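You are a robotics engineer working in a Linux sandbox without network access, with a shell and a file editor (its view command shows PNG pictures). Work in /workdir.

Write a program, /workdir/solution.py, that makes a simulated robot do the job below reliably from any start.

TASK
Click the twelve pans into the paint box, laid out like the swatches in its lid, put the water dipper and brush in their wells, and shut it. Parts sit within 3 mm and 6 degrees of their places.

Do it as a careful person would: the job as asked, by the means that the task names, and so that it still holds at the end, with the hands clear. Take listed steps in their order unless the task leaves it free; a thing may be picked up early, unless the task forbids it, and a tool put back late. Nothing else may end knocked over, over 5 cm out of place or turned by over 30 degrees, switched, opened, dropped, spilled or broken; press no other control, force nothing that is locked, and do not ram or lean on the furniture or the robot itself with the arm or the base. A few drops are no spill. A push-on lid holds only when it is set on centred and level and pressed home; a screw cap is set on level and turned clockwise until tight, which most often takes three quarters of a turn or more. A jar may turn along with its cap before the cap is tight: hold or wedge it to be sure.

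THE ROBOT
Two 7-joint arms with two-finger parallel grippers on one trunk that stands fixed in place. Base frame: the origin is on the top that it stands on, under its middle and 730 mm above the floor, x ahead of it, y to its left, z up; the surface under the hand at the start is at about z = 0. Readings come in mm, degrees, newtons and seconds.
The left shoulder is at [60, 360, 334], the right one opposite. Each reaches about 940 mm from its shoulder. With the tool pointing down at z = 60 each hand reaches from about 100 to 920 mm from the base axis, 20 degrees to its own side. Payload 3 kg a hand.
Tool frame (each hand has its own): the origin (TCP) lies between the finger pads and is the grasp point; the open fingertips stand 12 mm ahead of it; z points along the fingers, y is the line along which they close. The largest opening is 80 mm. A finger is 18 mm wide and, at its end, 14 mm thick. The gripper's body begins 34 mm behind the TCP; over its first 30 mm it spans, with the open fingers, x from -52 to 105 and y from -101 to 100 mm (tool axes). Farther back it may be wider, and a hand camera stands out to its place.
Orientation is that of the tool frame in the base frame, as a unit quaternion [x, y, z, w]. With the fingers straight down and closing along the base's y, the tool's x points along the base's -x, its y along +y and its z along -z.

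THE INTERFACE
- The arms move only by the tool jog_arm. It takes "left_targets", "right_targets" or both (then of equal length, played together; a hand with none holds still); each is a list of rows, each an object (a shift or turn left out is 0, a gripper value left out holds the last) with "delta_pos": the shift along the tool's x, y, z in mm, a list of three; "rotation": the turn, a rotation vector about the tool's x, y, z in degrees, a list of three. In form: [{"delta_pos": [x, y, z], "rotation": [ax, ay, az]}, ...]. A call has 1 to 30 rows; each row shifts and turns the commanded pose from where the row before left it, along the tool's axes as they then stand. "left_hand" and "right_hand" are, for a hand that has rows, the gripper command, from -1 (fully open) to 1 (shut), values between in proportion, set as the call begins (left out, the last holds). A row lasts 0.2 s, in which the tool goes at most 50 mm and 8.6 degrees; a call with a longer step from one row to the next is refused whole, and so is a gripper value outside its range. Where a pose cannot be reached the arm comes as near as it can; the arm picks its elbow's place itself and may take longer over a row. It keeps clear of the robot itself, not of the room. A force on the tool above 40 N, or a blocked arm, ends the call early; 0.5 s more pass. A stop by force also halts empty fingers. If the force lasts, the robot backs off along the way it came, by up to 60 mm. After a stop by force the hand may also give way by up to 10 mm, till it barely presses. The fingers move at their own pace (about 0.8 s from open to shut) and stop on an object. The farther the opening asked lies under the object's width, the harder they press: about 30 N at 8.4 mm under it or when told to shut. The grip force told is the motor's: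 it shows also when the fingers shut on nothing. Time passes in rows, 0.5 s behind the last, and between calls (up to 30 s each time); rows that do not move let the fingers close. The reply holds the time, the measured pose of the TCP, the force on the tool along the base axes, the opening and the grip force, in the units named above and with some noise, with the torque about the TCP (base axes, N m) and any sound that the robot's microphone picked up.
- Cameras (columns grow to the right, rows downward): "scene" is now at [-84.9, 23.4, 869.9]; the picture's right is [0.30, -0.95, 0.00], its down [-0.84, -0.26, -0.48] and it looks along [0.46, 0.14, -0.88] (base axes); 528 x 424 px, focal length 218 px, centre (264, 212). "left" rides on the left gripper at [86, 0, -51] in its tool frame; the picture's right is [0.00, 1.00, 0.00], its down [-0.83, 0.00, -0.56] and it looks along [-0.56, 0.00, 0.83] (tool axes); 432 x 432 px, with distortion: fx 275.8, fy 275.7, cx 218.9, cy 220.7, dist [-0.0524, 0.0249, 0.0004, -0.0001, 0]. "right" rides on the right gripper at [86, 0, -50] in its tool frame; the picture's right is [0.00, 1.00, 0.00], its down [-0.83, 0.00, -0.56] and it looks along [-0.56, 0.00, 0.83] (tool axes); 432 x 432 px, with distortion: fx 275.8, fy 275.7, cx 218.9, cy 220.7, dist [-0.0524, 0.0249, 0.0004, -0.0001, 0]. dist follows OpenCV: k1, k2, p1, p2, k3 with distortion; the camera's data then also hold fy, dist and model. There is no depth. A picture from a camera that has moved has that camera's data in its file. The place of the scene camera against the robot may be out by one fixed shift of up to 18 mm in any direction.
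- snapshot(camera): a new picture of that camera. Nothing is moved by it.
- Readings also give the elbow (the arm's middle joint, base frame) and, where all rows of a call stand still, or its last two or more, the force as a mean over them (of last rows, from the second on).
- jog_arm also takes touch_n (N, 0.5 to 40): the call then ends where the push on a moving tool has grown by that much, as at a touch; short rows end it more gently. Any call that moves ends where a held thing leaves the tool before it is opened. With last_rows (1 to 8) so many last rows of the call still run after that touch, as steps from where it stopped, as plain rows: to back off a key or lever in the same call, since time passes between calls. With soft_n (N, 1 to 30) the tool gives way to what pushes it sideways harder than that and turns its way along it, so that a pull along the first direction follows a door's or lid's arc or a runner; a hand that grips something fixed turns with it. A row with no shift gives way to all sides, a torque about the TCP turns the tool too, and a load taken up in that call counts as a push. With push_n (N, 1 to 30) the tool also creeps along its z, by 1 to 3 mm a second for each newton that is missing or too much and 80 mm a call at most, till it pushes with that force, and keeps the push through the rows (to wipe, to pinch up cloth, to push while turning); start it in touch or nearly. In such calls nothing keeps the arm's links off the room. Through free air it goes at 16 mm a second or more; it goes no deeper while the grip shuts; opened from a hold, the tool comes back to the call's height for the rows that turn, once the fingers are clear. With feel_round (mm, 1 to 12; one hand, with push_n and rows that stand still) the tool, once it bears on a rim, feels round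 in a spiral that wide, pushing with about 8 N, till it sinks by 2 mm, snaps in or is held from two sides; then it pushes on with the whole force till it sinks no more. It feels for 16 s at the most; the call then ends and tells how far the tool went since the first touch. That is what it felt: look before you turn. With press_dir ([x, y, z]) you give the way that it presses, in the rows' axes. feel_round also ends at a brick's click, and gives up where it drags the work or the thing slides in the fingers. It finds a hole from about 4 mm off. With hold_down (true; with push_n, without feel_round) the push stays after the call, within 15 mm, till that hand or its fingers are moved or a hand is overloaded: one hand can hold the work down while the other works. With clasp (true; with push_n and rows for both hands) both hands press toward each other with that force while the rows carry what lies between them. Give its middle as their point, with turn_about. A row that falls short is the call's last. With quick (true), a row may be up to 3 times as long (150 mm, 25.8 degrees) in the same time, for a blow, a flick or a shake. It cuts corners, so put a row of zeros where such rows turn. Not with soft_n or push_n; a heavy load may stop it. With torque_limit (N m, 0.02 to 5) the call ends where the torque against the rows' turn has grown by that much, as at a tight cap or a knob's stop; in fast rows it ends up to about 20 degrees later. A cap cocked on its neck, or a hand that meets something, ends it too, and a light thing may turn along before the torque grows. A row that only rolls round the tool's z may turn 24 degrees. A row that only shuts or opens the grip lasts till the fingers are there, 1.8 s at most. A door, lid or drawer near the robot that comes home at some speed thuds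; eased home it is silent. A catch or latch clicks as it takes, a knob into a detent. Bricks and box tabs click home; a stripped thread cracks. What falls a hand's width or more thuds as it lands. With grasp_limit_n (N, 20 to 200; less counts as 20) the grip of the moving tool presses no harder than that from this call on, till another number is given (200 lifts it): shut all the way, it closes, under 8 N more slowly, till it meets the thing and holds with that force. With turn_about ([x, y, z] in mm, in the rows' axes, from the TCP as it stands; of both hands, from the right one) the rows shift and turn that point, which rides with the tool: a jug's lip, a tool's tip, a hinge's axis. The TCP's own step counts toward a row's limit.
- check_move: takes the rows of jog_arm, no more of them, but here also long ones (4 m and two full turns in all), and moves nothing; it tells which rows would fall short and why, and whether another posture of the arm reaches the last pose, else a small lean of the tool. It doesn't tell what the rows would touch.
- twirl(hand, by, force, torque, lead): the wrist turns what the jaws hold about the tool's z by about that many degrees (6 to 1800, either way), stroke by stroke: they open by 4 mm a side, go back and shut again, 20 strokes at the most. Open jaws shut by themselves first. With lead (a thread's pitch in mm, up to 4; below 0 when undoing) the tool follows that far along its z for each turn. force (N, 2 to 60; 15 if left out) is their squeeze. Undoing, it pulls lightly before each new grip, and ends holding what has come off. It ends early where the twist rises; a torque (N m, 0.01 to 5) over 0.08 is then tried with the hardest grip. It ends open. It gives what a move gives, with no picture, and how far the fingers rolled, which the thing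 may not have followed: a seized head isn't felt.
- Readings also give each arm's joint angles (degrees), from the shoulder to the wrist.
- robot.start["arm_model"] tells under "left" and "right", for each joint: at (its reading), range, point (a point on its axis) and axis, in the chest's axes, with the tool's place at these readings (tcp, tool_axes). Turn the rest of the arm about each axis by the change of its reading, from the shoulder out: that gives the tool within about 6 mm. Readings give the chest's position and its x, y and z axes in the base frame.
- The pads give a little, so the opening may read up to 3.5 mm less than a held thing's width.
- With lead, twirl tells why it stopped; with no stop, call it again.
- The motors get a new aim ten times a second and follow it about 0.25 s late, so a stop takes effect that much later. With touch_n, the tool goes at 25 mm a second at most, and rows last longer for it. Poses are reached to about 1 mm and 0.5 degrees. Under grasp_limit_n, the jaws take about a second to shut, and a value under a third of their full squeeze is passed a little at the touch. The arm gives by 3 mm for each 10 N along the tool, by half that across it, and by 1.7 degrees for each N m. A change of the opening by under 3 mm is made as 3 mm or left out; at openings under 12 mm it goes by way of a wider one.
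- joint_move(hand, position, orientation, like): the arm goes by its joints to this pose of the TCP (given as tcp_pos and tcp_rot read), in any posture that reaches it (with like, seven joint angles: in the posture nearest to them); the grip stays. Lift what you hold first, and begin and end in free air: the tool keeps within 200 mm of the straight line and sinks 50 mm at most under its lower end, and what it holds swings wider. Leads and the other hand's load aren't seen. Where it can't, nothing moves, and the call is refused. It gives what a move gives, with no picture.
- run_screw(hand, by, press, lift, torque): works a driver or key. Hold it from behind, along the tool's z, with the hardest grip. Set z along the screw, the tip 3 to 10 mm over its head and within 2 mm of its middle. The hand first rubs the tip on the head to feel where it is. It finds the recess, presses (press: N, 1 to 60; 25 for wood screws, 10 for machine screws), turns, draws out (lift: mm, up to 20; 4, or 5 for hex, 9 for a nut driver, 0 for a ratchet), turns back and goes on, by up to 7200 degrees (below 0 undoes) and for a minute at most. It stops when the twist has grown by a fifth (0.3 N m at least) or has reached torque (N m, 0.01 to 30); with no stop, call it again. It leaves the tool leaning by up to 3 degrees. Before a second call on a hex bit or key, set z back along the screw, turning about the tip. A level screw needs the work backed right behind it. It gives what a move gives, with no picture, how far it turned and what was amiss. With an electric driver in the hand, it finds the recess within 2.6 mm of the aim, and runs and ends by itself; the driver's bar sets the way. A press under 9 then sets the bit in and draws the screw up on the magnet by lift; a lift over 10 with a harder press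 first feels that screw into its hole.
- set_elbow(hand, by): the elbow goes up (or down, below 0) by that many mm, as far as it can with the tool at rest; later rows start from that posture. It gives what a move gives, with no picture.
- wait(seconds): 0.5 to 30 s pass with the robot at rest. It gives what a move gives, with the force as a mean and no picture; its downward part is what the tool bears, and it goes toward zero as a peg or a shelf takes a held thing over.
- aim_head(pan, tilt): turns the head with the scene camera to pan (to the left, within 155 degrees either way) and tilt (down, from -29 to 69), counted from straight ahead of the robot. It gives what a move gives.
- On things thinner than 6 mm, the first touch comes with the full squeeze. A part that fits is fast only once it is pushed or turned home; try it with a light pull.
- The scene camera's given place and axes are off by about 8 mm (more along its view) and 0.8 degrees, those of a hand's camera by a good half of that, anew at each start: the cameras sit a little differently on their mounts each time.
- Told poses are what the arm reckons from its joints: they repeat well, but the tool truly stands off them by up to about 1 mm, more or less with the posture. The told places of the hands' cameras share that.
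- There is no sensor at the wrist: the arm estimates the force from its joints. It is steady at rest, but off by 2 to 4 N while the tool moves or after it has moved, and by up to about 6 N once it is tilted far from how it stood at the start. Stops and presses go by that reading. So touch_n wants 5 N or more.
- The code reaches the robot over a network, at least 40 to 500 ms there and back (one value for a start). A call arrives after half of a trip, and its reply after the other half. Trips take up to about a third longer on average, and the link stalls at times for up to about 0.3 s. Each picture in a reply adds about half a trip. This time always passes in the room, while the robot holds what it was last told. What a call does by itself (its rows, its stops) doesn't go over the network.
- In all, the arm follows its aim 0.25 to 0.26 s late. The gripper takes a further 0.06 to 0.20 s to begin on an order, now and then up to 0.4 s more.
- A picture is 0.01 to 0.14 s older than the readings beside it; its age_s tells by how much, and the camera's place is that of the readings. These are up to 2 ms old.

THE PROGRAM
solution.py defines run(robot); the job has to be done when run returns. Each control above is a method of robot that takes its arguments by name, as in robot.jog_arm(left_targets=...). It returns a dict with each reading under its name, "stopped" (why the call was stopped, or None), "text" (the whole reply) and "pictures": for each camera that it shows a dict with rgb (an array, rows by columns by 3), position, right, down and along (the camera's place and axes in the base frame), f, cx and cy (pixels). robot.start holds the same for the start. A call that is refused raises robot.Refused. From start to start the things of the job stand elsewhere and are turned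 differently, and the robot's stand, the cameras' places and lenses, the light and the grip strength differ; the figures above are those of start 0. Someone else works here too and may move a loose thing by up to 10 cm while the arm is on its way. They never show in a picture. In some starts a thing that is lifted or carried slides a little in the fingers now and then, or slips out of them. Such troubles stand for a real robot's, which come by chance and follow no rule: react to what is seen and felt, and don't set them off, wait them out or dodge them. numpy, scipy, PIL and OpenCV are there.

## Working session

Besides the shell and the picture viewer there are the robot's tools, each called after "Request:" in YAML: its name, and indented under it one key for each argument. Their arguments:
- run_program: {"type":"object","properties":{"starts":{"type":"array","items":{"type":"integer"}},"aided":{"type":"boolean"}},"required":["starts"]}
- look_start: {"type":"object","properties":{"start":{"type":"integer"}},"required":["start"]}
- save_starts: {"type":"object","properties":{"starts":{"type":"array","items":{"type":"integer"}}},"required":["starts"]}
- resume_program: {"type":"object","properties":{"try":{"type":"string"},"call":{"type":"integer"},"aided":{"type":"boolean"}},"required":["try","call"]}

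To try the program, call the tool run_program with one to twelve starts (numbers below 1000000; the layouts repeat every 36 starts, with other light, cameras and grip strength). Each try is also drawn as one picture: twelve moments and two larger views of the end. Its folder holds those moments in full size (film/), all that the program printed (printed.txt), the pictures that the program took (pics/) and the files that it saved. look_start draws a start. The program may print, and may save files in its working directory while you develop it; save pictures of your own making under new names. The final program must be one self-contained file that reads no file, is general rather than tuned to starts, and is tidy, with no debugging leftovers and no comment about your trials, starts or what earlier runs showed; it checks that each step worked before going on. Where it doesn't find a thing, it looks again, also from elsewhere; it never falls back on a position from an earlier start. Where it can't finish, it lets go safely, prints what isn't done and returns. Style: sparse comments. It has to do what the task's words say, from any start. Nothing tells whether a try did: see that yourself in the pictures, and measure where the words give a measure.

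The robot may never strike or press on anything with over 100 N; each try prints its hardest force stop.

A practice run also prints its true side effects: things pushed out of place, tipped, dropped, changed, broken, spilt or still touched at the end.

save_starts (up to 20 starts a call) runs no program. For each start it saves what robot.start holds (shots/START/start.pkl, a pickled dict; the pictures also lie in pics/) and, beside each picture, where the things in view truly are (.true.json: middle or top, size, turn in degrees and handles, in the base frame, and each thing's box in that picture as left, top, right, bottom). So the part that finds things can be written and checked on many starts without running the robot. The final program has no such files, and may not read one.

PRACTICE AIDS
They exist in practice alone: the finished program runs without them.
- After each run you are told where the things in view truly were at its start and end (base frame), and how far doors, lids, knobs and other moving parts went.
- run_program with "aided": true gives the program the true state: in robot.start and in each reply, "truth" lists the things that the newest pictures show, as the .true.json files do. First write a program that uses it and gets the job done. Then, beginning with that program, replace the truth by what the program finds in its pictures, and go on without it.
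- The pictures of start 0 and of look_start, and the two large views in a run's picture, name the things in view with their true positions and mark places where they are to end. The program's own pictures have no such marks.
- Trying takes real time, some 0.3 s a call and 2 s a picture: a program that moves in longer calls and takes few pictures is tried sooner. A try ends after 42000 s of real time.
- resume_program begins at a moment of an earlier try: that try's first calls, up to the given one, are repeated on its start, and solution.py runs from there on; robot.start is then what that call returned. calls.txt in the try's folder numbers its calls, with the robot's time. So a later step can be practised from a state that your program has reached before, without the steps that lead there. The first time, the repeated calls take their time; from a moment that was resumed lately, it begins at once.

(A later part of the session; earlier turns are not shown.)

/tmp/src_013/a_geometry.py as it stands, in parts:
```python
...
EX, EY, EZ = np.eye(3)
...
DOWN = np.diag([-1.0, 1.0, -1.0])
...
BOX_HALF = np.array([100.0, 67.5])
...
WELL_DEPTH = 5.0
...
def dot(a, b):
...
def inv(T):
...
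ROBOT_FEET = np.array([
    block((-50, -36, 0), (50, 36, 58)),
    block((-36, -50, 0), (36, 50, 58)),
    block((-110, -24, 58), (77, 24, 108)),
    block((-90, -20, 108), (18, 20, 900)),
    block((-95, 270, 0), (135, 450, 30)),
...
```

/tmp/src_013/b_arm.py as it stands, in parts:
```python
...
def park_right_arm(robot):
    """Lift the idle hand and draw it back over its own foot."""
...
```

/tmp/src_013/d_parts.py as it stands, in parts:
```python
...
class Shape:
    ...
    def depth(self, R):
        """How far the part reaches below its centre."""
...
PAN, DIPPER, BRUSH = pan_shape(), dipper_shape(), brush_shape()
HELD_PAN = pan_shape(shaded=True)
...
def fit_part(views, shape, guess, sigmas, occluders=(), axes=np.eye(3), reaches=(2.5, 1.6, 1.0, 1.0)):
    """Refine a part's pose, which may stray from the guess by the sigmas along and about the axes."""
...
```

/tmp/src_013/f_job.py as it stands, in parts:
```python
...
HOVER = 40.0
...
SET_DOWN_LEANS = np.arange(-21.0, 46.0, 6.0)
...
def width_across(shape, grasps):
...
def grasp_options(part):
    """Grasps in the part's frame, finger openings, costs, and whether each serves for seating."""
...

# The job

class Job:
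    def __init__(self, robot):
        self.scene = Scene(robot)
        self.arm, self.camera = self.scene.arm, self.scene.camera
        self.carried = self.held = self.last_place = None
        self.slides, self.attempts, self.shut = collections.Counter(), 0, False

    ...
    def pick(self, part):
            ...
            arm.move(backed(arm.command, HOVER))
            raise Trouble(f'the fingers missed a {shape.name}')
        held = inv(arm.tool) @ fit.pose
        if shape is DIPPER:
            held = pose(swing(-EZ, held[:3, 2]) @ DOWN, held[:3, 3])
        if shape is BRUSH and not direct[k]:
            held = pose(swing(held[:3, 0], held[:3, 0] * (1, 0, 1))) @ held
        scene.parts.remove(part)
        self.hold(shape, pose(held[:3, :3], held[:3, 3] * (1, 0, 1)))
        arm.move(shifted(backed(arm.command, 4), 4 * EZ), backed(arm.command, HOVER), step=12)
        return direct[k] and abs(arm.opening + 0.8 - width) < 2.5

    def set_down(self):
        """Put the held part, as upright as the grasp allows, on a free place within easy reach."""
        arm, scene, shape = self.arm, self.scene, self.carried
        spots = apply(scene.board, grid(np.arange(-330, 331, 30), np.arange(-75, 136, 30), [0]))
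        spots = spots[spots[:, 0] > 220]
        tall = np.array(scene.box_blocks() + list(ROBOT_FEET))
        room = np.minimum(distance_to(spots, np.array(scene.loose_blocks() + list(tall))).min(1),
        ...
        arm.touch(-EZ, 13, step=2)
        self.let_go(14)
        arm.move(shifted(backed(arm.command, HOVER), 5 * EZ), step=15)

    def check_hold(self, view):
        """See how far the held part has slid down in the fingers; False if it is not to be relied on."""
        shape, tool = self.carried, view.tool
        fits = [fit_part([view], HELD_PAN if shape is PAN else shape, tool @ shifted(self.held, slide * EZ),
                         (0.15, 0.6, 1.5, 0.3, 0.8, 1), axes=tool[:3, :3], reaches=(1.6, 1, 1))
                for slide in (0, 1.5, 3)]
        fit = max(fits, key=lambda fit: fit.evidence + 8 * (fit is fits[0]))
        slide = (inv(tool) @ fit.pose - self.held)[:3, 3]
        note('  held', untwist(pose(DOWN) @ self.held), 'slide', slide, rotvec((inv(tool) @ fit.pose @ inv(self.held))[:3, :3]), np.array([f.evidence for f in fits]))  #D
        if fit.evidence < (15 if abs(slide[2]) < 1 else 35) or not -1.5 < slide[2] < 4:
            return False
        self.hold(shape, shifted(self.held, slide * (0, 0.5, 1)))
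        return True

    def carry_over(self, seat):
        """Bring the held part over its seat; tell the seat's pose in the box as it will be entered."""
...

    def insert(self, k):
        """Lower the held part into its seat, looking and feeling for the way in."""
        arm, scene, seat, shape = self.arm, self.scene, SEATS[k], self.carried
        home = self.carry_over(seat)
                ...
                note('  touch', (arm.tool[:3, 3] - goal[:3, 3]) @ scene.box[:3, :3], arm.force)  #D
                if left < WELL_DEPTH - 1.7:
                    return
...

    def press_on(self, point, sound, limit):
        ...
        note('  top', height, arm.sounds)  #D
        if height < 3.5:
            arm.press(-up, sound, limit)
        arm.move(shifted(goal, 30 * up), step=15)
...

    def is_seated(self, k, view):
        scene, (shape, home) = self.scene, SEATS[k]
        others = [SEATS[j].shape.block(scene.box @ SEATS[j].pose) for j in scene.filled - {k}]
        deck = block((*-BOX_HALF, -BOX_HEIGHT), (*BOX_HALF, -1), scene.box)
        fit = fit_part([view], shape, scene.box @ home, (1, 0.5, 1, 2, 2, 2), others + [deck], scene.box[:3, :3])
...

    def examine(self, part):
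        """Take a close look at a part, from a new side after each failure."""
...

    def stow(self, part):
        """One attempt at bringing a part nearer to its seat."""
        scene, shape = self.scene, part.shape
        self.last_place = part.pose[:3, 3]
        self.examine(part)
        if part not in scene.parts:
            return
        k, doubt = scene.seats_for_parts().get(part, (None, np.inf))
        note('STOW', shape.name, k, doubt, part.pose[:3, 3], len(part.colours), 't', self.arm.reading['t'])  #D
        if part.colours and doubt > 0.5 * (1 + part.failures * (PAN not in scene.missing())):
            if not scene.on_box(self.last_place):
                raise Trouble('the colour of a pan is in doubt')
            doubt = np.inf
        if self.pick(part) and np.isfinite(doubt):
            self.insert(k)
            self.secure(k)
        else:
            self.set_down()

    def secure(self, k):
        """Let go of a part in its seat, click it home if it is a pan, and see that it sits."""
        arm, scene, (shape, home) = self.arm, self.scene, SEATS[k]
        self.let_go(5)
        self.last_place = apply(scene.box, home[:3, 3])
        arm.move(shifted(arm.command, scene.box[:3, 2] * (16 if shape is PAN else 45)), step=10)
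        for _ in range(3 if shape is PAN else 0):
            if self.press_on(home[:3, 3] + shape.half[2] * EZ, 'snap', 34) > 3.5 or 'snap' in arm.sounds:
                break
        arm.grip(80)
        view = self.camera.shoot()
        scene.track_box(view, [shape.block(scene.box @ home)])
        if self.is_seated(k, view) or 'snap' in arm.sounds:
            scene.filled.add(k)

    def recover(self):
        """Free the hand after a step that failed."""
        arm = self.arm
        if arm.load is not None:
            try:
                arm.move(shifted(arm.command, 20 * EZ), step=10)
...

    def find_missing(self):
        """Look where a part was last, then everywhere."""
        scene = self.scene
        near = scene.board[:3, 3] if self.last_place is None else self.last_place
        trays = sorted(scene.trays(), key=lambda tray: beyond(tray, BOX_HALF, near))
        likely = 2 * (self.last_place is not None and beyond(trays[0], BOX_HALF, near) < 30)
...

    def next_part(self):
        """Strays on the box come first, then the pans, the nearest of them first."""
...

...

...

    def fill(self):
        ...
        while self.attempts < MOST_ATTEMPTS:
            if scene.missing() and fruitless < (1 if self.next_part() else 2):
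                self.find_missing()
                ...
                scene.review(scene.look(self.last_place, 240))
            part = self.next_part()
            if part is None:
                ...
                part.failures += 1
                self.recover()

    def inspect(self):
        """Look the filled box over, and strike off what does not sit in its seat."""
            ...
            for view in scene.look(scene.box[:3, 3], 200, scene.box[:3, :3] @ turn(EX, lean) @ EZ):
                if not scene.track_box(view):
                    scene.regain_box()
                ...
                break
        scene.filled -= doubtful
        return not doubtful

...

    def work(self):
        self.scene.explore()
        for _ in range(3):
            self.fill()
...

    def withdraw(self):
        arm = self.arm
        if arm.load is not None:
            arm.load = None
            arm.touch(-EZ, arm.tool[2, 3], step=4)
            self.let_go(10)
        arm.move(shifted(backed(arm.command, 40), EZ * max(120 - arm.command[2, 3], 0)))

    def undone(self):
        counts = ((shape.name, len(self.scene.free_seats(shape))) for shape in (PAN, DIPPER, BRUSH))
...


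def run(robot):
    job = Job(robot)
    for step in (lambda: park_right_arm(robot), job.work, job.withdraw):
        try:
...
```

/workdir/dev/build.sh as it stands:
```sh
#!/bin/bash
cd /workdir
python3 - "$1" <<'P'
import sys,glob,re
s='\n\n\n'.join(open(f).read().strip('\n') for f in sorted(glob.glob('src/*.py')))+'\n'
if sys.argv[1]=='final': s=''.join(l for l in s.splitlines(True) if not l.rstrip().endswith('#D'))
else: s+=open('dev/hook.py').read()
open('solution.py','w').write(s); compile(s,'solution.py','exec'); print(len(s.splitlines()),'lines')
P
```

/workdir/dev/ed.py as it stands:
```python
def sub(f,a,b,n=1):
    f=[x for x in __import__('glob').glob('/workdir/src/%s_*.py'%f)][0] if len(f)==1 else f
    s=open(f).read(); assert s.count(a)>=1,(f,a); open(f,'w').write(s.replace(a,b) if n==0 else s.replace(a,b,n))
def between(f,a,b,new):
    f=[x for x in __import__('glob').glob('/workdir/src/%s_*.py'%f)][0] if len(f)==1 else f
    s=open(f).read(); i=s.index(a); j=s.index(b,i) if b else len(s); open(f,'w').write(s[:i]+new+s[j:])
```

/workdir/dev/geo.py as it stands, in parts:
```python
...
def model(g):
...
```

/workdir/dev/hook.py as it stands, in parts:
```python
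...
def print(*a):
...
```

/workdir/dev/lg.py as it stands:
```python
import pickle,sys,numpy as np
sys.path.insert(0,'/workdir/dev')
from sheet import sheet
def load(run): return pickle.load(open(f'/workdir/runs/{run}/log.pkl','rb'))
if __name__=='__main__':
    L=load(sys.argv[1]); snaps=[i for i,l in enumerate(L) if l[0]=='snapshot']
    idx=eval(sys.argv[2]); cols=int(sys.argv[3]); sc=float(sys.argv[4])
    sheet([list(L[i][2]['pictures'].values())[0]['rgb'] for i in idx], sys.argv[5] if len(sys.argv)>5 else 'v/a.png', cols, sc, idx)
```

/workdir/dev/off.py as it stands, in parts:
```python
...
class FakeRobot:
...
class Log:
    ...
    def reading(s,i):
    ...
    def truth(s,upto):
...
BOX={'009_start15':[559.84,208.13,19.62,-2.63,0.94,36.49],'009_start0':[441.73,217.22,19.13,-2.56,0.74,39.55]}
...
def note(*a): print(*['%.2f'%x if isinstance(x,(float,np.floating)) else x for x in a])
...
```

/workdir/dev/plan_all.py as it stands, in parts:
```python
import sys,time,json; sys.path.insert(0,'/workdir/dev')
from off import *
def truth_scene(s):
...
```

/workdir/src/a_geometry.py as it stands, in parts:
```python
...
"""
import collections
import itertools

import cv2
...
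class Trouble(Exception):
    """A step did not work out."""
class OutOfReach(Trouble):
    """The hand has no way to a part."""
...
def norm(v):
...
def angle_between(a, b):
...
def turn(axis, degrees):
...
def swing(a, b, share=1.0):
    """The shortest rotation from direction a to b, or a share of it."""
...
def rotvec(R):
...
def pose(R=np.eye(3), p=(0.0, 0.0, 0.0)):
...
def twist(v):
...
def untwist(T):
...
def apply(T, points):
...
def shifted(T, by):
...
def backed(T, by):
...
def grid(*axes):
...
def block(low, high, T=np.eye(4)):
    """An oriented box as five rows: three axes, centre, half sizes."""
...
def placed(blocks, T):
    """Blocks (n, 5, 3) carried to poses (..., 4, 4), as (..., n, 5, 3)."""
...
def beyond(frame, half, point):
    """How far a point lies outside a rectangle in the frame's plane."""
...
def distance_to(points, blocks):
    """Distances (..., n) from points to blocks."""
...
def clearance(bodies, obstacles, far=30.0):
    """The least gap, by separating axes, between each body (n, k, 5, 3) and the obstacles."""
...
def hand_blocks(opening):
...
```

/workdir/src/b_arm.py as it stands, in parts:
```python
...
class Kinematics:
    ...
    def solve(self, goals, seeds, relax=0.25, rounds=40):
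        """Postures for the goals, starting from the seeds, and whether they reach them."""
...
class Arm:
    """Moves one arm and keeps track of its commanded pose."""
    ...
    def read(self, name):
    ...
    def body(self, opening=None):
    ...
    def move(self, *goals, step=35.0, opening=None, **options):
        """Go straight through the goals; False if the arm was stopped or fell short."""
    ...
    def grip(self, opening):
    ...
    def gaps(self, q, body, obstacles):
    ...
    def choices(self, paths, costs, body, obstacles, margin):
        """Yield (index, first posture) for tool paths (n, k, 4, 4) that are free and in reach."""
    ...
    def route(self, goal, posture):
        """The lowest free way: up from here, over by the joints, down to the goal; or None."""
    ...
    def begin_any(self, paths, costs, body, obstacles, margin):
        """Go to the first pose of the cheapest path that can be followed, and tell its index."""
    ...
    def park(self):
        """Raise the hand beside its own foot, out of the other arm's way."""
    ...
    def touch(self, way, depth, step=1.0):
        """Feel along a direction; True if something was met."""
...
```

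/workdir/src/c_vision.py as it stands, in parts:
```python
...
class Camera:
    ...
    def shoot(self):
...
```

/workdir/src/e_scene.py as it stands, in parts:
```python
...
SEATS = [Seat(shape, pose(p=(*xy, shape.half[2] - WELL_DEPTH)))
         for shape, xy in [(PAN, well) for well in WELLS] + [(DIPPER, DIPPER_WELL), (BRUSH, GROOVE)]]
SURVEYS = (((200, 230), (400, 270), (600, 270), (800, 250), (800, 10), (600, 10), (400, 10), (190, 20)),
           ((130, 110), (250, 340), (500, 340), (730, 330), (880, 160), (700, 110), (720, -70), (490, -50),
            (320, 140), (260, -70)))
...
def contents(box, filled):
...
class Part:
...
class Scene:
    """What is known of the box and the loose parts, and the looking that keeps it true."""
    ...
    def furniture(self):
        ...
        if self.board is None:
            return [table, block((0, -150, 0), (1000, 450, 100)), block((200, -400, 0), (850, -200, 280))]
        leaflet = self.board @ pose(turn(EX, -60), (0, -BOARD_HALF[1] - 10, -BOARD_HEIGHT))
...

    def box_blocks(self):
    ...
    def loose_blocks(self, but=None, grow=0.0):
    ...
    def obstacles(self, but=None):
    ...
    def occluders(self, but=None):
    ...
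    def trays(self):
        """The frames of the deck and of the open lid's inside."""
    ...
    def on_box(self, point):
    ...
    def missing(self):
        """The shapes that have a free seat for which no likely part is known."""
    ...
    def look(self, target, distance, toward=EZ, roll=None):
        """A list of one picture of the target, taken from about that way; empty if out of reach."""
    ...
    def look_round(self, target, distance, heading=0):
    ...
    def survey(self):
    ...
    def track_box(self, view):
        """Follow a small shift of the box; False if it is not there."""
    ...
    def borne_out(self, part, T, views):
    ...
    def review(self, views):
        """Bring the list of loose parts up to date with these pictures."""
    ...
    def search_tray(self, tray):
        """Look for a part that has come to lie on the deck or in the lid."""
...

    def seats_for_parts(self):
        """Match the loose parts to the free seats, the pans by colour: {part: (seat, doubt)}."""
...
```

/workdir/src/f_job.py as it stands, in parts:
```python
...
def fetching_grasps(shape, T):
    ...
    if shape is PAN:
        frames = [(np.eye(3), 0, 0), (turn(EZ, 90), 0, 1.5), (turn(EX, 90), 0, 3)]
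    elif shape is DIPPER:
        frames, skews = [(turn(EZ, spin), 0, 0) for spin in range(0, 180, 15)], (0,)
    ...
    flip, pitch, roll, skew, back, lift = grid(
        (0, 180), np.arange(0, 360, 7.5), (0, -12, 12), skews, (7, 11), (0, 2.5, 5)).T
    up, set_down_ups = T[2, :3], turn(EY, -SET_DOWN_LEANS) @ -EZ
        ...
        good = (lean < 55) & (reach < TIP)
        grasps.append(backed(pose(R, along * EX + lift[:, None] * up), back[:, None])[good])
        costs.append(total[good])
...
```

```bash
cd /workdir && python3 - <<'E'
import sys; sys.path.insert(0,'dev')
from ed import *
between('f','# The job','    def check_hold','''class Hand:
    """Takes loose parts up and sets them down."""

    def __init__(self, scene, arm):
        self.scene, self.arm = scene, arm
        self.part = self.held = None

    def hold(self, part, held):
        self.part, self.held = part, held
        self.arm.load = part.shape.block(held)

    def let_go(self, wider):
        self.arm.load = self.part = None
        self.arm.grip(min(self.arm.opening + wider, 80))

    def approaches(self, part, grasps, openings, costs):
        sizes, size_of = np.unique(openings, return_inverse=True)
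        bodies = np.array([hand_blocks(size) for size in sizes])[size_of]
        goals = part.pose @ grasps
        return np.stack([backed(goals, HOVER), goals], 1), costs, bodies, self.scene.obstacles(part), 1.0

    def can_reach(self, part):
        return next(self.arm.choices(*self.approaches(part, *grasp_options(part)[:3])), None) is not None

    def last_look(self, part):
        """The part's pose as the camera has it from just above the grasp."""
        scene = self.scene
        if self.arm is not scene.arm:
            return part.pose
        view = scene.camera.shoot()
        fit = fit_part([view] + part.views[:2], part.shape, part.pose, (1, 1, 0.5, 0.3, 0.3, 2),
                       scene.occluders(part))
        note('  hover', untwist(inv(part.pose) @ fit.pose), fit.match, fit.pose[:3, 3])  #D
        if not scene.borne_out(part, fit.pose, [view]) and part.failures < 2:
            raise Trouble(f'the {part.shape.name} does not lie as it did')
        return fit.pose

    def pick(self, part):
        """Take a part up; True if the grasp serves for seating it."""
        arm, shape = self.arm, part.shape
        grasps, openings, costs, direct = grasp_options(part)
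        k = arm.begin_any(*self.approaches(part, grasps, openings, costs))
        if k is None:
            raise OutOfReach(f'no way to take hold of a {shape.name}')
        note('grasp', arm.side, 'direct' if direct[k] else 'FETCH', untwist(grasps[k]), 'cost', costs[k], 'lean', angle_between((part.pose @ grasps[k])[:3, 2], -EZ), arm.joints)  #D
        arm.grip(openings[k])
        lying = self.last_look(part)
        goal = lying @ grasps[k]
        arm.move(backed(goal, 24))
        goal = shifted(goal, np.clip(arm.command[:3, 3] - arm.tool[:3, 3], -1, 1) * 0.5)
        if not any(arm.move(goal, step=5, touch_n=8) or norm(arm.tool[:3, 3] - goal[:3, 3]) < 2
                   for _ in range(2)):
            arm.move(backed(arm.command, HOVER))
            raise Trouble(f'the fingers met something on their way to a {shape.name}')
        arm.grip(0)
        width = width_across(shape, grasps[k])
        note('  gripped', arm.opening, width, arm.tool[:3, 3] - goal[:3, 3])  #D
        if arm.opening < 7:
            arm.grip(openings[k])
            arm.move(backed(arm.command, HOVER))
            raise Trouble(f'the fingers missed a {shape.name}')
        held = inv(arm.tool) @ lying
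        if shape is DIPPER:
            held = pose(swing(-EZ, held[:3, 2]) @ DOWN, held[:3, 3])
        if shape is BRUSH and not direct[k]:
            held = pose(swing(held[:3, 0], held[:3, 0] * (1, 0, 1))) @ held
        self.scene.parts.remove(part)
        self.hold(part, pose(held[:3, :3], held[:3, 3] * (1, 0, 1)))
        arm.move(shifted(backed(arm.command, 4), 4 * EZ), backed(arm.command, HOVER), step=12)
        return direct[k] and abs(arm.opening + 0.8 - width) < 2.5

    def set_down(self):
        """Put the held part, as upright as the grasp allows, on a free place within easy reach."""
        arm, scene, shape = self.arm, self.scene, self.part.shape
        spots = apply(scene.board, grid(np.arange(-330, 331, 30), np.arange(-75, 136, 30), [0]))
        spots = spots[spots[:, 0] > 220]
        tall = np.array(scene.box_blocks() + list(ROBOT_FEET))
        room = np.minimum(distance_to(spots, np.array(scene.loose_blocks() + list(tall))).min(1),
                          distance_to(spots + 40 * EZ, tall).min(1) - 40)
        stretch = norm(spots[:, :2] - scene.arm.model.shoulder[:2])
        awkward = (np.maximum(norm(shape.half) + 50 - room, 0) / 2 + norm(spots - arm.tool[:3, 3]) / 100
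                   + np.maximum(np.abs(stretch - 520) - 170, 0) / 5)
        spot, yaw, lean = grid(np.argsort(awkward)[:12], np.arange(0, 360, 30), SET_DOWN_LEANS).T
        spot = spot.astype(int)
        R = turn(EZ, yaw) @ DOWN @ turn(EY, lean) @ self.held[:3, :3]
        rests = pose(R, spots[spot] + shape.depth(R)[:, None] * EZ)
        goals = rests @ inv(self.held)
        costs = awkward[spot] + angle_between(R[:, :, 2], EZ) / 3
        paths = np.stack([shifted(goals, HOVER * EZ), shifted(goals, 3 * EZ)], 1)
        k = arm.begin_any(paths, costs, arm.body(min(arm.opening + 14, 80)), scene.obstacles(), 2.0)
        if k is None:
            raise Trouble(f'no place to set a {shape.name} down')
        note('set down', rests[k][:3, 3], 'lean', lean[k], 'tilt', angle_between(R[k, :, 2], EZ))  #D
        arm.move(shifted(goals[k], 12 * EZ), step=15)
        arm.touch(-EZ, 13, step=2)
        scene.parts.append(Part(shape, rests[k], self.part.colours))
        self.let_go(14)
        arm.move(shifted(backed(arm.command, HOVER), 5 * EZ), step=15)

    def recover(self):
        """Free the hand after a step that failed."""
        arm = self.arm
        if arm.load is not None:
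            with contextlib.suppress(Dropped):
                arm.move(shifted(arm.command, 20 * EZ), step=10)
                self.set_down()
        if self.part:
            self.scene.leads.append(np.r_[arm.tool[:2, 3], 13.0])
            self.part = None
        arm.move(shifted(arm.command, 15 * EZ))
        arm.grip(80)

    def withdraw(self):
        arm = self.arm
        if arm.load is not None:
            arm.load = None
            arm.touch(-EZ, arm.tool[2, 3], step=4)
            self.let_go(10)
        arm.move(shifted(backed(arm.command, 40), EZ * max(120 - arm.command[2, 3], 0)))


# The job

class Job:
    def __init__(self, robot):
        self.scene = scene = Scene(robot)
        self.arm, self.camera = scene.arm, scene.camera
        self.hand, self.helper = Hand(scene, scene.arm), Hand(scene, Arm(robot, 'right', scene.obstacles))
        self.slides, self.attempts, self.shut = collections.Counter(), 0, False

''')
s=open('src/f_job.py').read(); i=s.index('    def check_hold'); head,t=s[:i],s[i:]
t=t.replace('self.held','self.hand.held').replace('self.hold(shape,','self.hand.hold(self.hand.part,').replace('self.let_go','self.hand.let_go')
t=t.replace('shape, tool = self.carried, view.tool','shape, tool = self.hand.part.shape, view.tool').replace('SEATS[k], self.carried','SEATS[k], SEATS[k].shape')
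open('src/f_job.py','w').write(head+t)
between('f','    def check_hold','    def carry_over','''    def check_hold(self, view):
        """See how far the held part has slid down in the fingers; False if it is not to be relied on."""
        part, held, tool = self.hand.part, self.hand.held, view.tool
        fits = [fit_part([view], HELD_PAN if part.shape is PAN else part.shape, tool @ shifted(held, slide * EZ),
                         (0.15, 0.6, 1.5, 0.3, 0.8, 1), axes=tool[:3, :3], reaches=(1.6, 1, 1))
                for slide in (0, 1.5, 3)]
        fit = max(fits, key=lambda fit: fit.evidence + 8 * (fit is fits[0]))
        slide = (inv(tool) @ fit.pose - held)[:3, 3]
        note('  held', untwist(pose(DOWN) @ held), 'slide', slide, rotvec((inv(tool) @ fit.pose @ inv(held))[:3, :3]), np.array([f.evidence for f in fits]))  #D
        if fit.evidence < (15 if abs(slide[2]) < 1 else 35) or not -1.5 < slide[2] < 4:
            return False
        self.hand.hold(part, shifted(held, slide * (0, 0.5, 1)))
        return True

''')
sub('f','scene.track_box(view, [shape.block(view.tool @ self.hand.held, 1.0)])','scene.track_box(view)')
sub('f','scene.track_box(view, [shape.block(scene.box @ home)])\n        if self.is_seated(k, view) or \'snap\' in arm.sounds:\n            scene.filled.add(k)\n',
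'''scene.filled.add(k)
        scene.track_box(view)
        if not self.is_seated(k, view) and 'snap' not in arm.sounds:
            scene.strike_off(k)
''')
sub('f','        self.last_place = apply(scene.box, home[:3, 3])\n','')
sub('f','if left < WELL_DEPTH - 1.7:','if left < WELL_DEPTH - 1.7 * (shape is not BRUSH):')
sub('f','        if height < 3.5:\n            arm.press','        if -3 < height < 3.5:\n            arm.press')
sub('f','''        others = [SEATS[j].shape.block(scene.box @ SEATS[j].pose) for j in scene.filled - {k}]
''','''        others = contents(scene.box, scene.filled - {k})
''')
between('f','    def stow','    def secure','''    def stow(self, part):
        """One attempt at bringing a part nearer to its seat."""
        scene = self.scene
        self.examine(part)
        if part not in scene.parts:
            return
        k, doubt = scene.seats_for_parts().get(part, (None, np.inf))
        note('STOW', part.shape.name, k, doubt, part.pose[:3, 3], len(part.colours), 't', self.arm.reading['t'])  #D
        if part.colours and doubt > 0.5 * (1 + part.failures * (PAN not in scene.missing())):
            if not scene.on_box(part.pose[:3, 3]):
                raise Trouble('the colour of a pan is in doubt')
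            doubt = np.inf
        try:
            ready = self.hand.pick(part)
        except OutOfReach:
            if not self.helper.can_reach(part):
                raise
            return self.fetch(part)
        if ready and np.isfinite(doubt):
            self.insert(k)
            self.secure(k)
        else:
            self.hand.set_down()

    def fetch(self, part):
        """Have the right hand bring a part within the left one's reach."""
        self.arm.park()
        try:
            self.helper.pick(part)
            self.helper.set_down()
        finally:
            self.helper.recover()
            self.helper.arm.park()

''')
between('f','    def recover(self):\n        """Free the hand after a step that failed."""\n        arm = self.arm\n        if arm.load is not None:\n            try','    def next_part','')
sub('f','''        scene = self.scene
        origin = scene.box[:3, 3] if self.last_place is None else self.last_place
''','''        scene, origin = self.scene, self.arm.tool[:3, 3]
''')
between('f','            if scene.missing() and fruitless','            part = self.next_part()','''            scene.follow_leads()
            if scene.missing() and fruitless < (1 if self.next_part() else 2):
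                scene.search_everywhere()
                fruitless += bool(scene.missing())
''')
sub('f','self.recover()\n\n    def inspect','self.hand.recover()\n\n    def inspect')
sub('f','''        scene.filled -= doubtful
''','''        for k in doubtful:
            scene.strike_off(k)
''')
between('f','    def withdraw(self):\n        arm = self.arm\n        if arm.load is not None:\n            arm.load = None\n            arm.touch(-EZ, arm.tool[2, 3], step=4)\n            self.hand','    def undone','')
sub('f','''    def work(self):
''','''    def work(self):
        self.helper.arm.park()
''')
sub('f','(lambda: park_right_arm(robot), job.work, job.withdraw)','(job.work, job.helper.withdraw, job.hand.withdraw)')
sub('a','import collections\n','import collections\nimport contextlib\n')
sub('e','''    def seats_for_parts''','''    def strike_off(self, k):
        self.filled.remove(k)
        self.leads.append((self.box @ SEATS[k].pose)[:3, 3])

    def follow_leads(self):
        """Look for missing parts round the places where they were last."""
        leads, self.leads = self.leads, []
        for near in reversed(leads):
            if self.missing():
                self.review(self.look(near, 240))
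            if self.missing():
                self.review(self.look_round(near, 240))
            for tray in sorted(self.trays(), key=lambda tray: beyond(tray, BOX_HALF, near)):
                if self.missing() and beyond(tray, BOX_HALF, near) < 60:
                    self.search_tray(tray)

    def search_everywhere(self):
        for _ in SURVEYS:
            if self.missing():
                self.review(self.survey())
        for tray in self.trays():
            if self.missing():
                self.search_tray(tray)

    def seats_for_parts''')
sub('e',"block((200, -400, 0), (850, -200, 280))","block((150, -500, 0), (900, -200, 280))")
E
dev/build.sh dev; grep -n "last_place\|carried" src/*.py; sed -n '/^class Job/,$p' src/f_job.py | sed -n '/def secure/,$p' | head -120
cat > /tmp/t2.py <<'E'
import sys; sys.path.insert(0,'/workdir/dev')
from plan_all import *
for s in range(36):
    sc=truth_scene(s); st=sc.arm.robot.start
    s0=Scene(FakeRobot(st)); r=Arm(FakeRobot(st),'right',s0.obstacles)
    goals = pose(turn(EZ, [0, 60, -60]) @ DOWN, (350, 1.35 * r.model.shoulder[1], 520))
    i,q=next(r.choices(goals[:,None],np.zeros(3),r.body(),s0.obstacles(),16.0)); ro=r.route(goals[i],q)
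    if s<5 or ro is None: print(s,r.tool[:3,3],i,q,ro and ro[0][:3,3])
    L,R=Hand(sc,sc.arm),Hand(sc,Arm(FakeRobot(st),'right',sc.obstacles))
    if s in (0,14,15,35,11,19,24):
      for p in sorted(sc.parts,key=lambda p:((PAN,DIPPER,BRUSH).index(p.shape),norm(p.pose[:3,3]-sc.box[:3,3]))):
        G,O,C,D=grasp_options(p); res=[next(h.arm.choices(*h.approaches(p,G,O,C)),None) for h in (L,R)]
        if res[0] is None or C[res[0][0]]>40: print(s,p.name,p.pose[:3,3],[x and ('%.1f'%C[x[0]],x[1].round()) for x in res])
        sc.parts.remove(p)
E
python3 /tmp/t2.py
```

```text
1805 lines
src/a_geometry.py:123:    """Blocks (n, 5, 3) carried to poses (..., 4, 4), as (..., n, 5, 3)."""
    def secure(self, k):
        """Let go of a part in its seat, click it home if it is a pan, and see that it sits."""
        arm, scene, (shape, home) = self.arm, self.scene, SEATS[k]
        self.hand.let_go(5)
        arm.move(shifted(arm.command, scene.box[:3, 2] * (16 if shape is PAN else 45)), step=10)
        for _ in range(3 if shape is PAN else 0):
            if self.press_on(home[:3, 3] + shape.half[2] * EZ, 'snap', 34) > 3.5 or 'snap' in arm.sounds:
                break
        arm.grip(80)
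        view = self.camera.shoot()
        scene.filled.add(k)
        scene.track_box(view)
        if not self.is_seated(k, view) and 'snap' not in arm.sounds:
            scene.strike_off(k)

    def next_part(self):
        """Strays on the box come first, then the pans, the nearest of them first."""
        scene, origin = self.scene, self.arm.tool[:3, 3]

        def turn_of(part):
            place = part.pose[:3, 3]
            return (part.failures // 2, not scene.on_box(place), (PAN, DIPPER, BRUSH).index(part.shape),
                    part.failures, norm(place - origin))

        return min((part for part in scene.seats_for_parts() if part.failures < 6), default=None, key=turn_of)

    def fill(self):
        scene, fruitless = self.scene, 0
        while self.attempts < MOST_ATTEMPTS:
            scene.follow_leads()
            if scene.missing() and fruitless < (1 if self.next_part() else 2):
                scene.search_everywhere()
                fruitless += bool(scene.missing())
            part = self.next_part()
            if part is None:
                return
            self.attempts += 1
            try:
                self.stow(part)
            except Trouble as trouble:
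                print(f'Trying again: {trouble}.')
                part.failures += 1
                self.hand.recover()

    def inspect(self):
        """Look the filled box over, and strike off what does not sit in its seat."""
        scene = self.scene
        doubtful = set(scene.filled)
        for lean in (0, 20, -20):
            for view in scene.look(scene.box[:3, 3], 200, scene.box[:3, :3] @ turn(EX, lean) @ EZ):
                if not scene.track_box(view):
                    scene.regain_box()
                doubtful = {k for k in doubtful if not self.is_seated(k, view)}
            if not doubtful:
                break
        for k in doubtful:
            scene.strike_off(k)
        return not doubtful

    def shut_lid(self):
        arm, scene = self.arm, self.scene
        ways = grid((-45, 45, -75, 75), (0, 180), (30, 20), (0, -15, 15, -30, 30))
        costs = np.abs(ways) @ (0.1, 0, -0.3, 0.1)
        for _ in range(3):
            paths = np.array([lid_sweep(scene.box, *way) for way in ways])
            arm.grip(LID_CAGE)
            around = np.array(scene.furniture() + [base_block(scene.box)])
            k = arm.begin_any(paths, costs, arm.body(), around, 2.0)
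            if k is None:
                raise Trouble('the lid is out of reach')
            note('lid', ways[k], arm.joints)  #D
            arm.sounds = ''
            arm.move(*paths[k, 1:], step=11)
            scene.lid_angle = 0.0
            height = self.press_on(np.array([0, 14 - BOX_HALF[1], LID_DEPTH]), 'click', 32)
            self.shut = abs(height) < 4 and 'click' in arm.sounds
            if self.shut:
                return
            scene.lid_angle = LID_OPEN
        raise Trouble('the lid did not click shut')

    def work(self):
        self.helper.arm.park()
        self.scene.explore()
        for _ in range(3):
            self.fill()
            if self.inspect():
                break
        if len(self.scene.filled) == len(SEATS):
            self.shut_lid()

    def undone(self):
        counts = ((shape.name, len(self.scene.free_seats(shape))) for shape in (PAN, DIPPER, BRUSH))
        return [f'{n} {name} not in place' for name, n in counts if n] + ['lid not shut'] * (not self.shut)


def run(robot):
    job = Job(robot)
    for step in (job.work, job.helper.withdraw, job.hand.withdraw):
        try:
            step()
        except (Trouble, robot.Refused) as trouble:
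            print(f'Stopped: {trouble}.')
    print('Not done: ' + ', '.join(job.undone()) + '.' if job.undone() else 'The paint box is filled and shut.')
0 [570.2 -39.2 273.2] 0 [-18.87 -42.21  -2.92 129.01  -1.97  93.17 -21.12] [570.2 -39.2 273.2]
0 red paint pan [222.  334.    6.5] [None, None]
1 [557.9 -49.5 336.9] 0 [-17.83 -42.25  -3.58 128.98  -2.41  93.21 -20.6 ] [557.9 -49.5 336.9]
2 [ 551.5 -109.8  329.2] 0 [-17.76 -42.21  -3.59 128.95  -2.42  93.19 -20.57] [ 551.5 -109.8  329.2]
3 [634.  -77.8 283.6] 0 [-21.23 -42.14  -1.42 129.04  -0.96  93.09 -22.34] [634.  -77.8 283.6]
4 [568.4  53.2 283.4] 0 [-21.25 -42.13  -1.43 128.97  -0.96  93.15 -22.35] [568.4  53.2 283.4]
11 teal paint pan [ 56.  134.    9.5] [('57.4', array([ 51.,  11.,  12., 164.,  49.,  47.,   8.])), ('57.4', array([ 51.,  31.,  24., 130.,  52.,  43.,  35.]))]
14 watercolor brush [865.  -46.   13.5] [None, ('37.7', array([  7.,  62.,  13.,  70.,  23.,  32., 110.]))]
15 gray paint pan [904.   183.    11.71] [None, None]
15 watercolor brush [835.  -37.   13.5] [('44.9', array([  36.,   69.,  -10.,   59.,  -14.,   28., -136.])), ('32.3', array([ 17.,  65.,   6.,  59.,   5.,  44., -38.]))]
19 beige paint pan [926.  246.    9.5] [('65.0', array([  27.,   73.,  -27.,   62.,  -27.,   20., -103.])), None]
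24 orange paint pan [164.   180.    11.78] [('41.5', array([102.,   2., -28., 170., 145.,   3.,  -8.])), ('36.8', array([ 67.,  28.,  11., 127.,  -1.,  26., -48.]))]
35 watercolor brush [862.  -14.   13.5] [None, None]
```

```bash
cd /workdir && cat > /tmp/t3.py <<'E'
import sys; sys.path.insert(0,'/workdir/dev')
from plan_all import *
for s,nm in ((0,'red'),(35,'brush'),(15,'gray')):
    sc=truth_scene(s); st=sc.arm.robot.start
    p=[p for p in sc.parts if nm in p.name][0]; sc.parts=[p]; print(s,p.name,untwist(p.pose),'in box',untwist(inv(sc.box)@p.pose))
    G,O,C,D=grasp_options(p)
    for h in Hand(sc,sc.arm),Hand(sc,Arm(FakeRobot(st),'right',sc.obstacles)):
        paths,costs,B,obs,m=h.approaches(p,G,O,C); model=h.arm.model
        wrist = backed(paths, 207)[..., :3, 3] - model.shoulder
        along = dot(wrist, paths[..., :3, 2])
        stretch = np.hypot(along, np.sqrt(np.maximum(dot(wrist, wrist) - along ** 2, 0)) - 88).max(1)
        solid=np.concatenate([obs,ROBOT_FEET]); c=np.minimum(*[np.concatenate([clearance(placed(B[i],paths[i,k]),solid,3) for i in np.array_split(np.arange(len(G)),20)]) for k in (0,1)])
        free=np.nonzero(c>1)[0]; print(' ',h.arm.side,len(G),'free',len(free),'best clearance',c.max(),'min stretch',stretch.min(), len(free) and stretch[free].min())
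        ok=free[stretch[free]<716][:600]
        if len(ok):
            seeds=model.seeds(paths[ok,1]); idx=np.repeat(ok,5); q,good=model.solve(paths[idx,1],seeds.reshape(-1,7)); 
            q0,g0=model.solve(paths[idx,0],q,0,10)
            print('   ',len(ok),'ik',good.sum(),(good&g0).sum(), good.any() and h.arm.gaps(q[good],B[idx[good]],obs).max())
        k=c.argmax(); print('   ',untwist(G[k]),O[k],[ '%.1f'%clearance(placed(B[k],paths[k,1])[None],o[None])[0] for o in solid])
E
python3 /tmp/t3.py; grep -n "place pan \[22\|place pan \[90" runs/009*/notes.txt | head
```

```text
0 red paint pan [ 222.   334.     6.5   -0.    -0.  -132. ] in box [ -95.63  229.91   -6.31    3.09    3.26 -170.94]
  left 10084 free 0 best clearance -2 min stretch 130.5020975434857 0
    [  -1.46   -1.77   11.61 -125.76 -122.32  -29.37] 37.0 ['-2.4', '30.0', '30.0', '30.0', '5.3', '30.0', '-1.3', '-0.4', '30.0', '30.0', '30.0', '30.0', '30.0', '30.0', '-0.5', '30.0', '30.0']
  right 10084 free 0 best clearance -2 min stretch 549.3410017158118 0
    [  -1.46   -1.77   11.61 -125.76 -122.32  -29.37] 37.0 ['-2.4', '30.0', '30.0', '30.0', '5.3', '30.0', '-1.3', '-0.4', '30.0', '30.0', '30.0', '30.0', '30.0', '30.0', '-0.5', '30.0', '30.0']
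35 watercolor brush [ 862.   -14.    13.5   -0.    -0.  -130. ] in box [-312.   164.    -8.5    0.     0.    50. ]
  left 32412 free 1904 best clearance 3 min stretch 697.9958809202546 739.2037107740757
    [-15.81   0.    11.76   0.   165.     0.  ] 27.0 ['11.1', '3.1', '30.0', '30.0', '30.0', '30.0', '30.0', '30.0', '30.0', '30.0', '30.0', '30.0', '30.0', '30.0', '30.0', '30.0', '30.0']
  right 32412 free 1904 best clearance 3 min stretch 663.6269939995453 693.3087943936607
    18 ik 70 70 -10.308790867661761
    [-15.81   0.    11.76   0.   165.     0.  ] 27.0 ['11.1', '3.1', '30.0', '30.0', '30.0', '30.0', '30.0', '30.0', '30.0', '30.0', '30.0', '30.0', '30.0', '30.0', '30.0', '30.0', '30.0']
15 gray paint pan [904.   183.    11.71 -26.89 -19.18 -69.17] in box [ 263.88 -222.04   -9.58  -30.94   -9.75 -104.58]
  left 10420 free 354 best clearance 3 min stretch 685.7404897979585 732.7834789319104
    [   2.26   -0.81    9.05  -33.23 -167.67   -2.21] 50.0 ['4.9', '3.3', '30.0', '30.0', '30.0', '30.0', '30.0', '30.0', '30.0', '30.0', '30.0', '30.0', '30.0', '30.0', '30.0', '30.0', '30.0']
  right 10420 free 354 best clearance 3 min stretch 818.7944384160945 876.6901451830022
    [   2.26   -0.81    9.05  -33.23 -167.67   -2.21] 50.0 ['4.9', '3.3', '30.0', '30.0', '30.0', '30.0', '30.0', '30.0', '30.0', '30.0', '30.0', '30.0', '30.0', '30.0', '30.0', '30.0', '30.0']grep: runs/009*/notes.txt: No such file or directory
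```

```bash
cd /workdir && python3 - <<'E'
import sys; sys.path.insert(0,'dev')
from ed import *
sub('f','''        frames = [(np.eye(3), 0, 0), (turn(EZ, 90), 0, 1.5), (turn(EX, 90), 0, 3)]
''','''        frames = [(frame, side * along, cost + 5 * abs(side)) for side in (0, -1, 1)
                  for frame, along, cost in ((np.eye(3), 6, 0), (turn(EZ, 90), 11, 1.5), (turn(EX, 90), 10, 3))]
''')
sub('f','(0, -12, 12), skews','(0, -12, 12, -24, 24), skews')
sub('f','''        grasps.append(backed(pose(R, along * EX + lift[:, None] * up), back[:, None])[good])''',
'''        points = along * np.cross(frame[:, 1], up) + lift[:, None] * up
        grasps.append(backed(pose(R, points), back[:, None])[good])''')
E
time python3 /tmp/t3.py | grep -v "'30.0'"; python3 - <<'E'
import sys; sys.path.insert(0,'/workdir/dev')
from plan_all import *
for s in range(36):
    o={}
    for f in glob.glob(f'/workdir/shots/{s}/**/*.true.json',recursive=True):
        j=json.load(open(f))
        for t in (j if isinstance(j,list) else j.get('things',j.get('truth'))): o[t['name']]=t
    t=o.get('paint box leaflet')
    if t: print(s,t['centre'],t['size'],t['yaw'],truth_scene(s).board[:2,3])
for r in ('013_start1','013_start2','009_start0','009_start15'):
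    g=Log(r); t=g.truth(len(g.L)-1); print(r,{k:(v['centre'],v.get('size'),v.get('yaw')) for k,v in t.items() if 'pan' not in k and 'brush' not in k and 'dipper' not in k})
E
```

```text
0 red paint pan [ 222.   334.     6.5   -0.    -0.  -132. ] in box [ -95.63  229.91   -6.31    3.09    3.26 -170.94]
  left 47716 free 0 best clearance -2 min stretch 126.45884269737014 0
  right 47716 free 0 best clearance -2 min stretch 544.575018856022 0
35 watercolor brush [ 862.   -14.    13.5   -0.    -0.  -130. ] in box [-312.   164.    -8.5    0.     0.    50. ]
  left 51132 free 1904 best clearance 3 min stretch 697.7752816535426 739.2037107740757
  right 51132 free 1904 best clearance 3 min stretch 663.6269939995453 693.3087943936607
    18 ik 70 70 -10.308790867661761
15 gray paint pan [904.   183.    11.71 -26.89 -19.18 -69.17] in box [ 263.88 -222.04   -9.58  -30.94   -9.75 -104.58]
  left 52084 free 2567 best clearance 3 min stretch 678.2713883096286 686.2973523364878
    59 ik 295 295 3.3563550794691466
  right 52084 free 2567 best clearance 3 min stretch 809.7966539808651 828.4528203855754
10 [513.0, -299.0, 133.0] [420.0, 193.0, 265.0] 171.0 [550.  10.]
23 [521.0, -238.0, 133.0] [420.0, 193.0, 265.0] 175.0 [550.  60.]
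32 [583.0, -308.0, 133.0] [420.0, 193.0, 265.0] -174.0 [550.  10.]
35 [515.0, -254.0, 133.0] [420.0, 193.0, 265.0] -168.0 [550.  60.]
013_start1 {'paint box': ([451.0, 100.0, 15.0], [200.0, 135.0, 14.0], -180.0), 'paint box lid': ([451.0, 101.0, 35.0], None, None), 'green project board': ([450.0, 10.0, 4.0], [760.0, 330.0, 8.0], -180.0), 'yellow t-shirt': ([947.0, 20.0, 33.0], None, None), 'paint box leaflet': ([423.0, -272.0, 133.0], [420.0, 193.0, 265.0], -177.0)}
013_start2 {'paint box': ([578.0, 198.0, 13.0], [200.0, 135.0, 14.0], -5.0), 'paint box lid': ([590.0, 334.0, 34.0], None, None), 'green project board': ([550.0, 10.0, 4.0], [760.0, 330.0, 8.0], 180.0), 'yellow t-shirt': ([1047.0, 19.0, 33.0], None, None), 'paint box leaflet': ([497.0, -296.0, 133.0], [420.0, 193.0, 265.0], 177.0), 'fern tea towel': ([1040.0, -310.0, 22.0], None, None)}
009_start0 {'paint box': ([441.0, 216.0, 12.0], [200.0, 135.0, 14.0], 39.0), 'green project board': ([450.0, 10.0, 4.0], [760.0, 330.0, 8.0], -180.0), 'paint box lid': ([355.0, 322.0, 38.0], None, None), 'yellow t-shirt': ([947.0, 20.0, 33.0], None, None), 'paint box leaflet': ([543.0, -298.0, 133.0], [420.0, 193.0, 265.0], 179.0)}
009_start15 {'paint box': ([560.0, 208.0, 13.0], [200.0, 135.0, 14.0], 36.0), 'green project board': ([550.0, 10.0, 4.0], [760.0, 330.0, 8.0], -180.0), 'paint box lid': ([480.0, 318.0, 38.0], None, None), 'yellow t-shirt': ([1047.0, 20.0, 33.0], None, None), 'paint box leaflet': ([584.0, -304.0, 133.0], [420.0, 193.0, 265.0], -176.0)}
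real	0m22.750s
user	0m20.990s
sys	0m1.631s
```

```bash
cd /workdir && python3 - <<'E'
import sys; sys.path.insert(0,'dev')
from ed import *
between('b','        for k, share in enumerate((0.0, 0.33','        return out\n\n\nclass Arm','''        for k, (share, bulge) in enumerate(((0.0, 0), (0.33, 15), (0.67, 36), (1.0, 36))):
            out[:, k, :3] = frame
            out[:, k, 3] = points[:, 3] + share * (points[:, 4] - points[:, 3]) + bulge * axes[:, 5]
            out[:, k, 4] = (55, 55 + bulge, 55)
''')
E
cat > /tmp/t4.py <<'E'
import sys; sys.path.insert(0,'/workdir/dev')
from plan_all import *
sc=truth_scene(0); p=[p for p in sc.parts if 'red' in p.name][0]; sc.parts=[p]; sc.box=twist(np.array(BOX['009_start0']))
print(untwist(inv(sc.box)@p.pose))
G,O,C,D=grasp_options(p); h=Hand(sc,sc.arm); paths,costs,B,obs,m=h.approaches(p,G,O,C)
cl=lambda idx,o,k: np.concatenate([clearance(placed(B[i],paths[i,k]),o,12) for i in np.array_split(idx,20)])
idx=np.arange(len(G)); idx=idx[cl(idx,obs[:2],1)>1]; print(len(idx))
a,b,c,d=cl(idx,obs[3:],1),cl(idx,obs[3:],0),cl(idx,ROBOT_FEET,1),cl(idx,ROBOT_FEET,0)
print((a>1).sum(),((a>1)&(b>1)).sum(),((a>1)&(c>1)).sum())
for j in np.argsort(-np.minimum(a+np.where(a>1,50,-50),c))[:8]: print(untwist(G[idx[j]]),O[idx[j]],'%.0f'%C[idx[j]],np.array([a[j],b[j],c[j],d[j]]),paths[idx[j],1,:3,0],paths[idx[j],1,:3,2])
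print(placed(B[idx[j]],paths[idx[j],1])[:,3], clearance(placed(B[idx[j]],paths[idx[j],1])[:,None],ROBOT_FEET))
E
python3 /tmp/t4.py; python3 dev/lg.py 009_start0 'snaps[:12]' 4 0.7 v/a.png
```

```text
[ -94.78  230.33   -6.67    2.53    3.   -171.51]
2692
52 52 0
[  -0.56    8.38   11.47 -127.41 -103.18  -25.34] 31.0 48 [  2  12 -29 -38] [ 0.54 -0.75  0.38] [ 0.22 -0.31 -0.92]
[  -0.56    8.38   11.47 -127.41 -103.18  -25.34] 39.0 42 [  2  12 -29 -38] [ 0.54 -0.75  0.38] [ 0.22 -0.31 -0.92]
[ -1.09 -13.45  11.47 -87.27 134.38  17.36] 44.0 45 [  6  12 -36 -43] [-0.38  0.84 -0.38] [ 0.16 -0.35 -0.92]
[ -1.09 -13.45  11.47 -87.27 134.38  17.36] 36.0 51 [  6  12 -36 -43] [-0.38  0.84 -0.38] [ 0.16 -0.35 -0.92]
[   0.      8.32   11.47 -114.93 -114.93  -22.86] 34.0 40 [  2  12 -37 -39] [ 0.69 -0.62  0.38] [ 0.28 -0.26 -0.92]
[   0.      8.32   11.47 -114.93 -114.93  -22.86] 26.0 46 [  2  12 -37 -39] [ 0.69 -0.62  0.38] [ 0.28 -0.26 -0.92]
[   9.2    -1.42   11.06  -31.28 -147.15   -8.38] 42.0 50 [  7  12 -39 -50] [0.79 0.35 0.5 ] [ 0.46  0.2  -0.87]
[   8.45   -1.09   11.47 -168.36   35.79   33.49] 42.0 49 [  3  12 -39 -41] [-0.84 -0.38 -0.38] [ 0.35  0.16 -0.92]
[[228.2  303.44  14.59]
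 [224.5  297.96  28.13]
 [221.53 290.07  42.45]
 [205.43 354.6   14.59]
 [198.88 355.52  28.13]
 [191.02 358.58  42.45]
 [186.26 315.42  95.34]
 [216.65 328.95  85.58]
 [121.69 286.67  36.03]
 [151.69 300.02  69.11]
 [147.72 298.26 197.2 ]
 [139.76 373.53 140.84]] [ 30.    30.    30.    30.    30.    30.   -18.37  30.   -20.1   -3.73 -39.73 -27.26]
```

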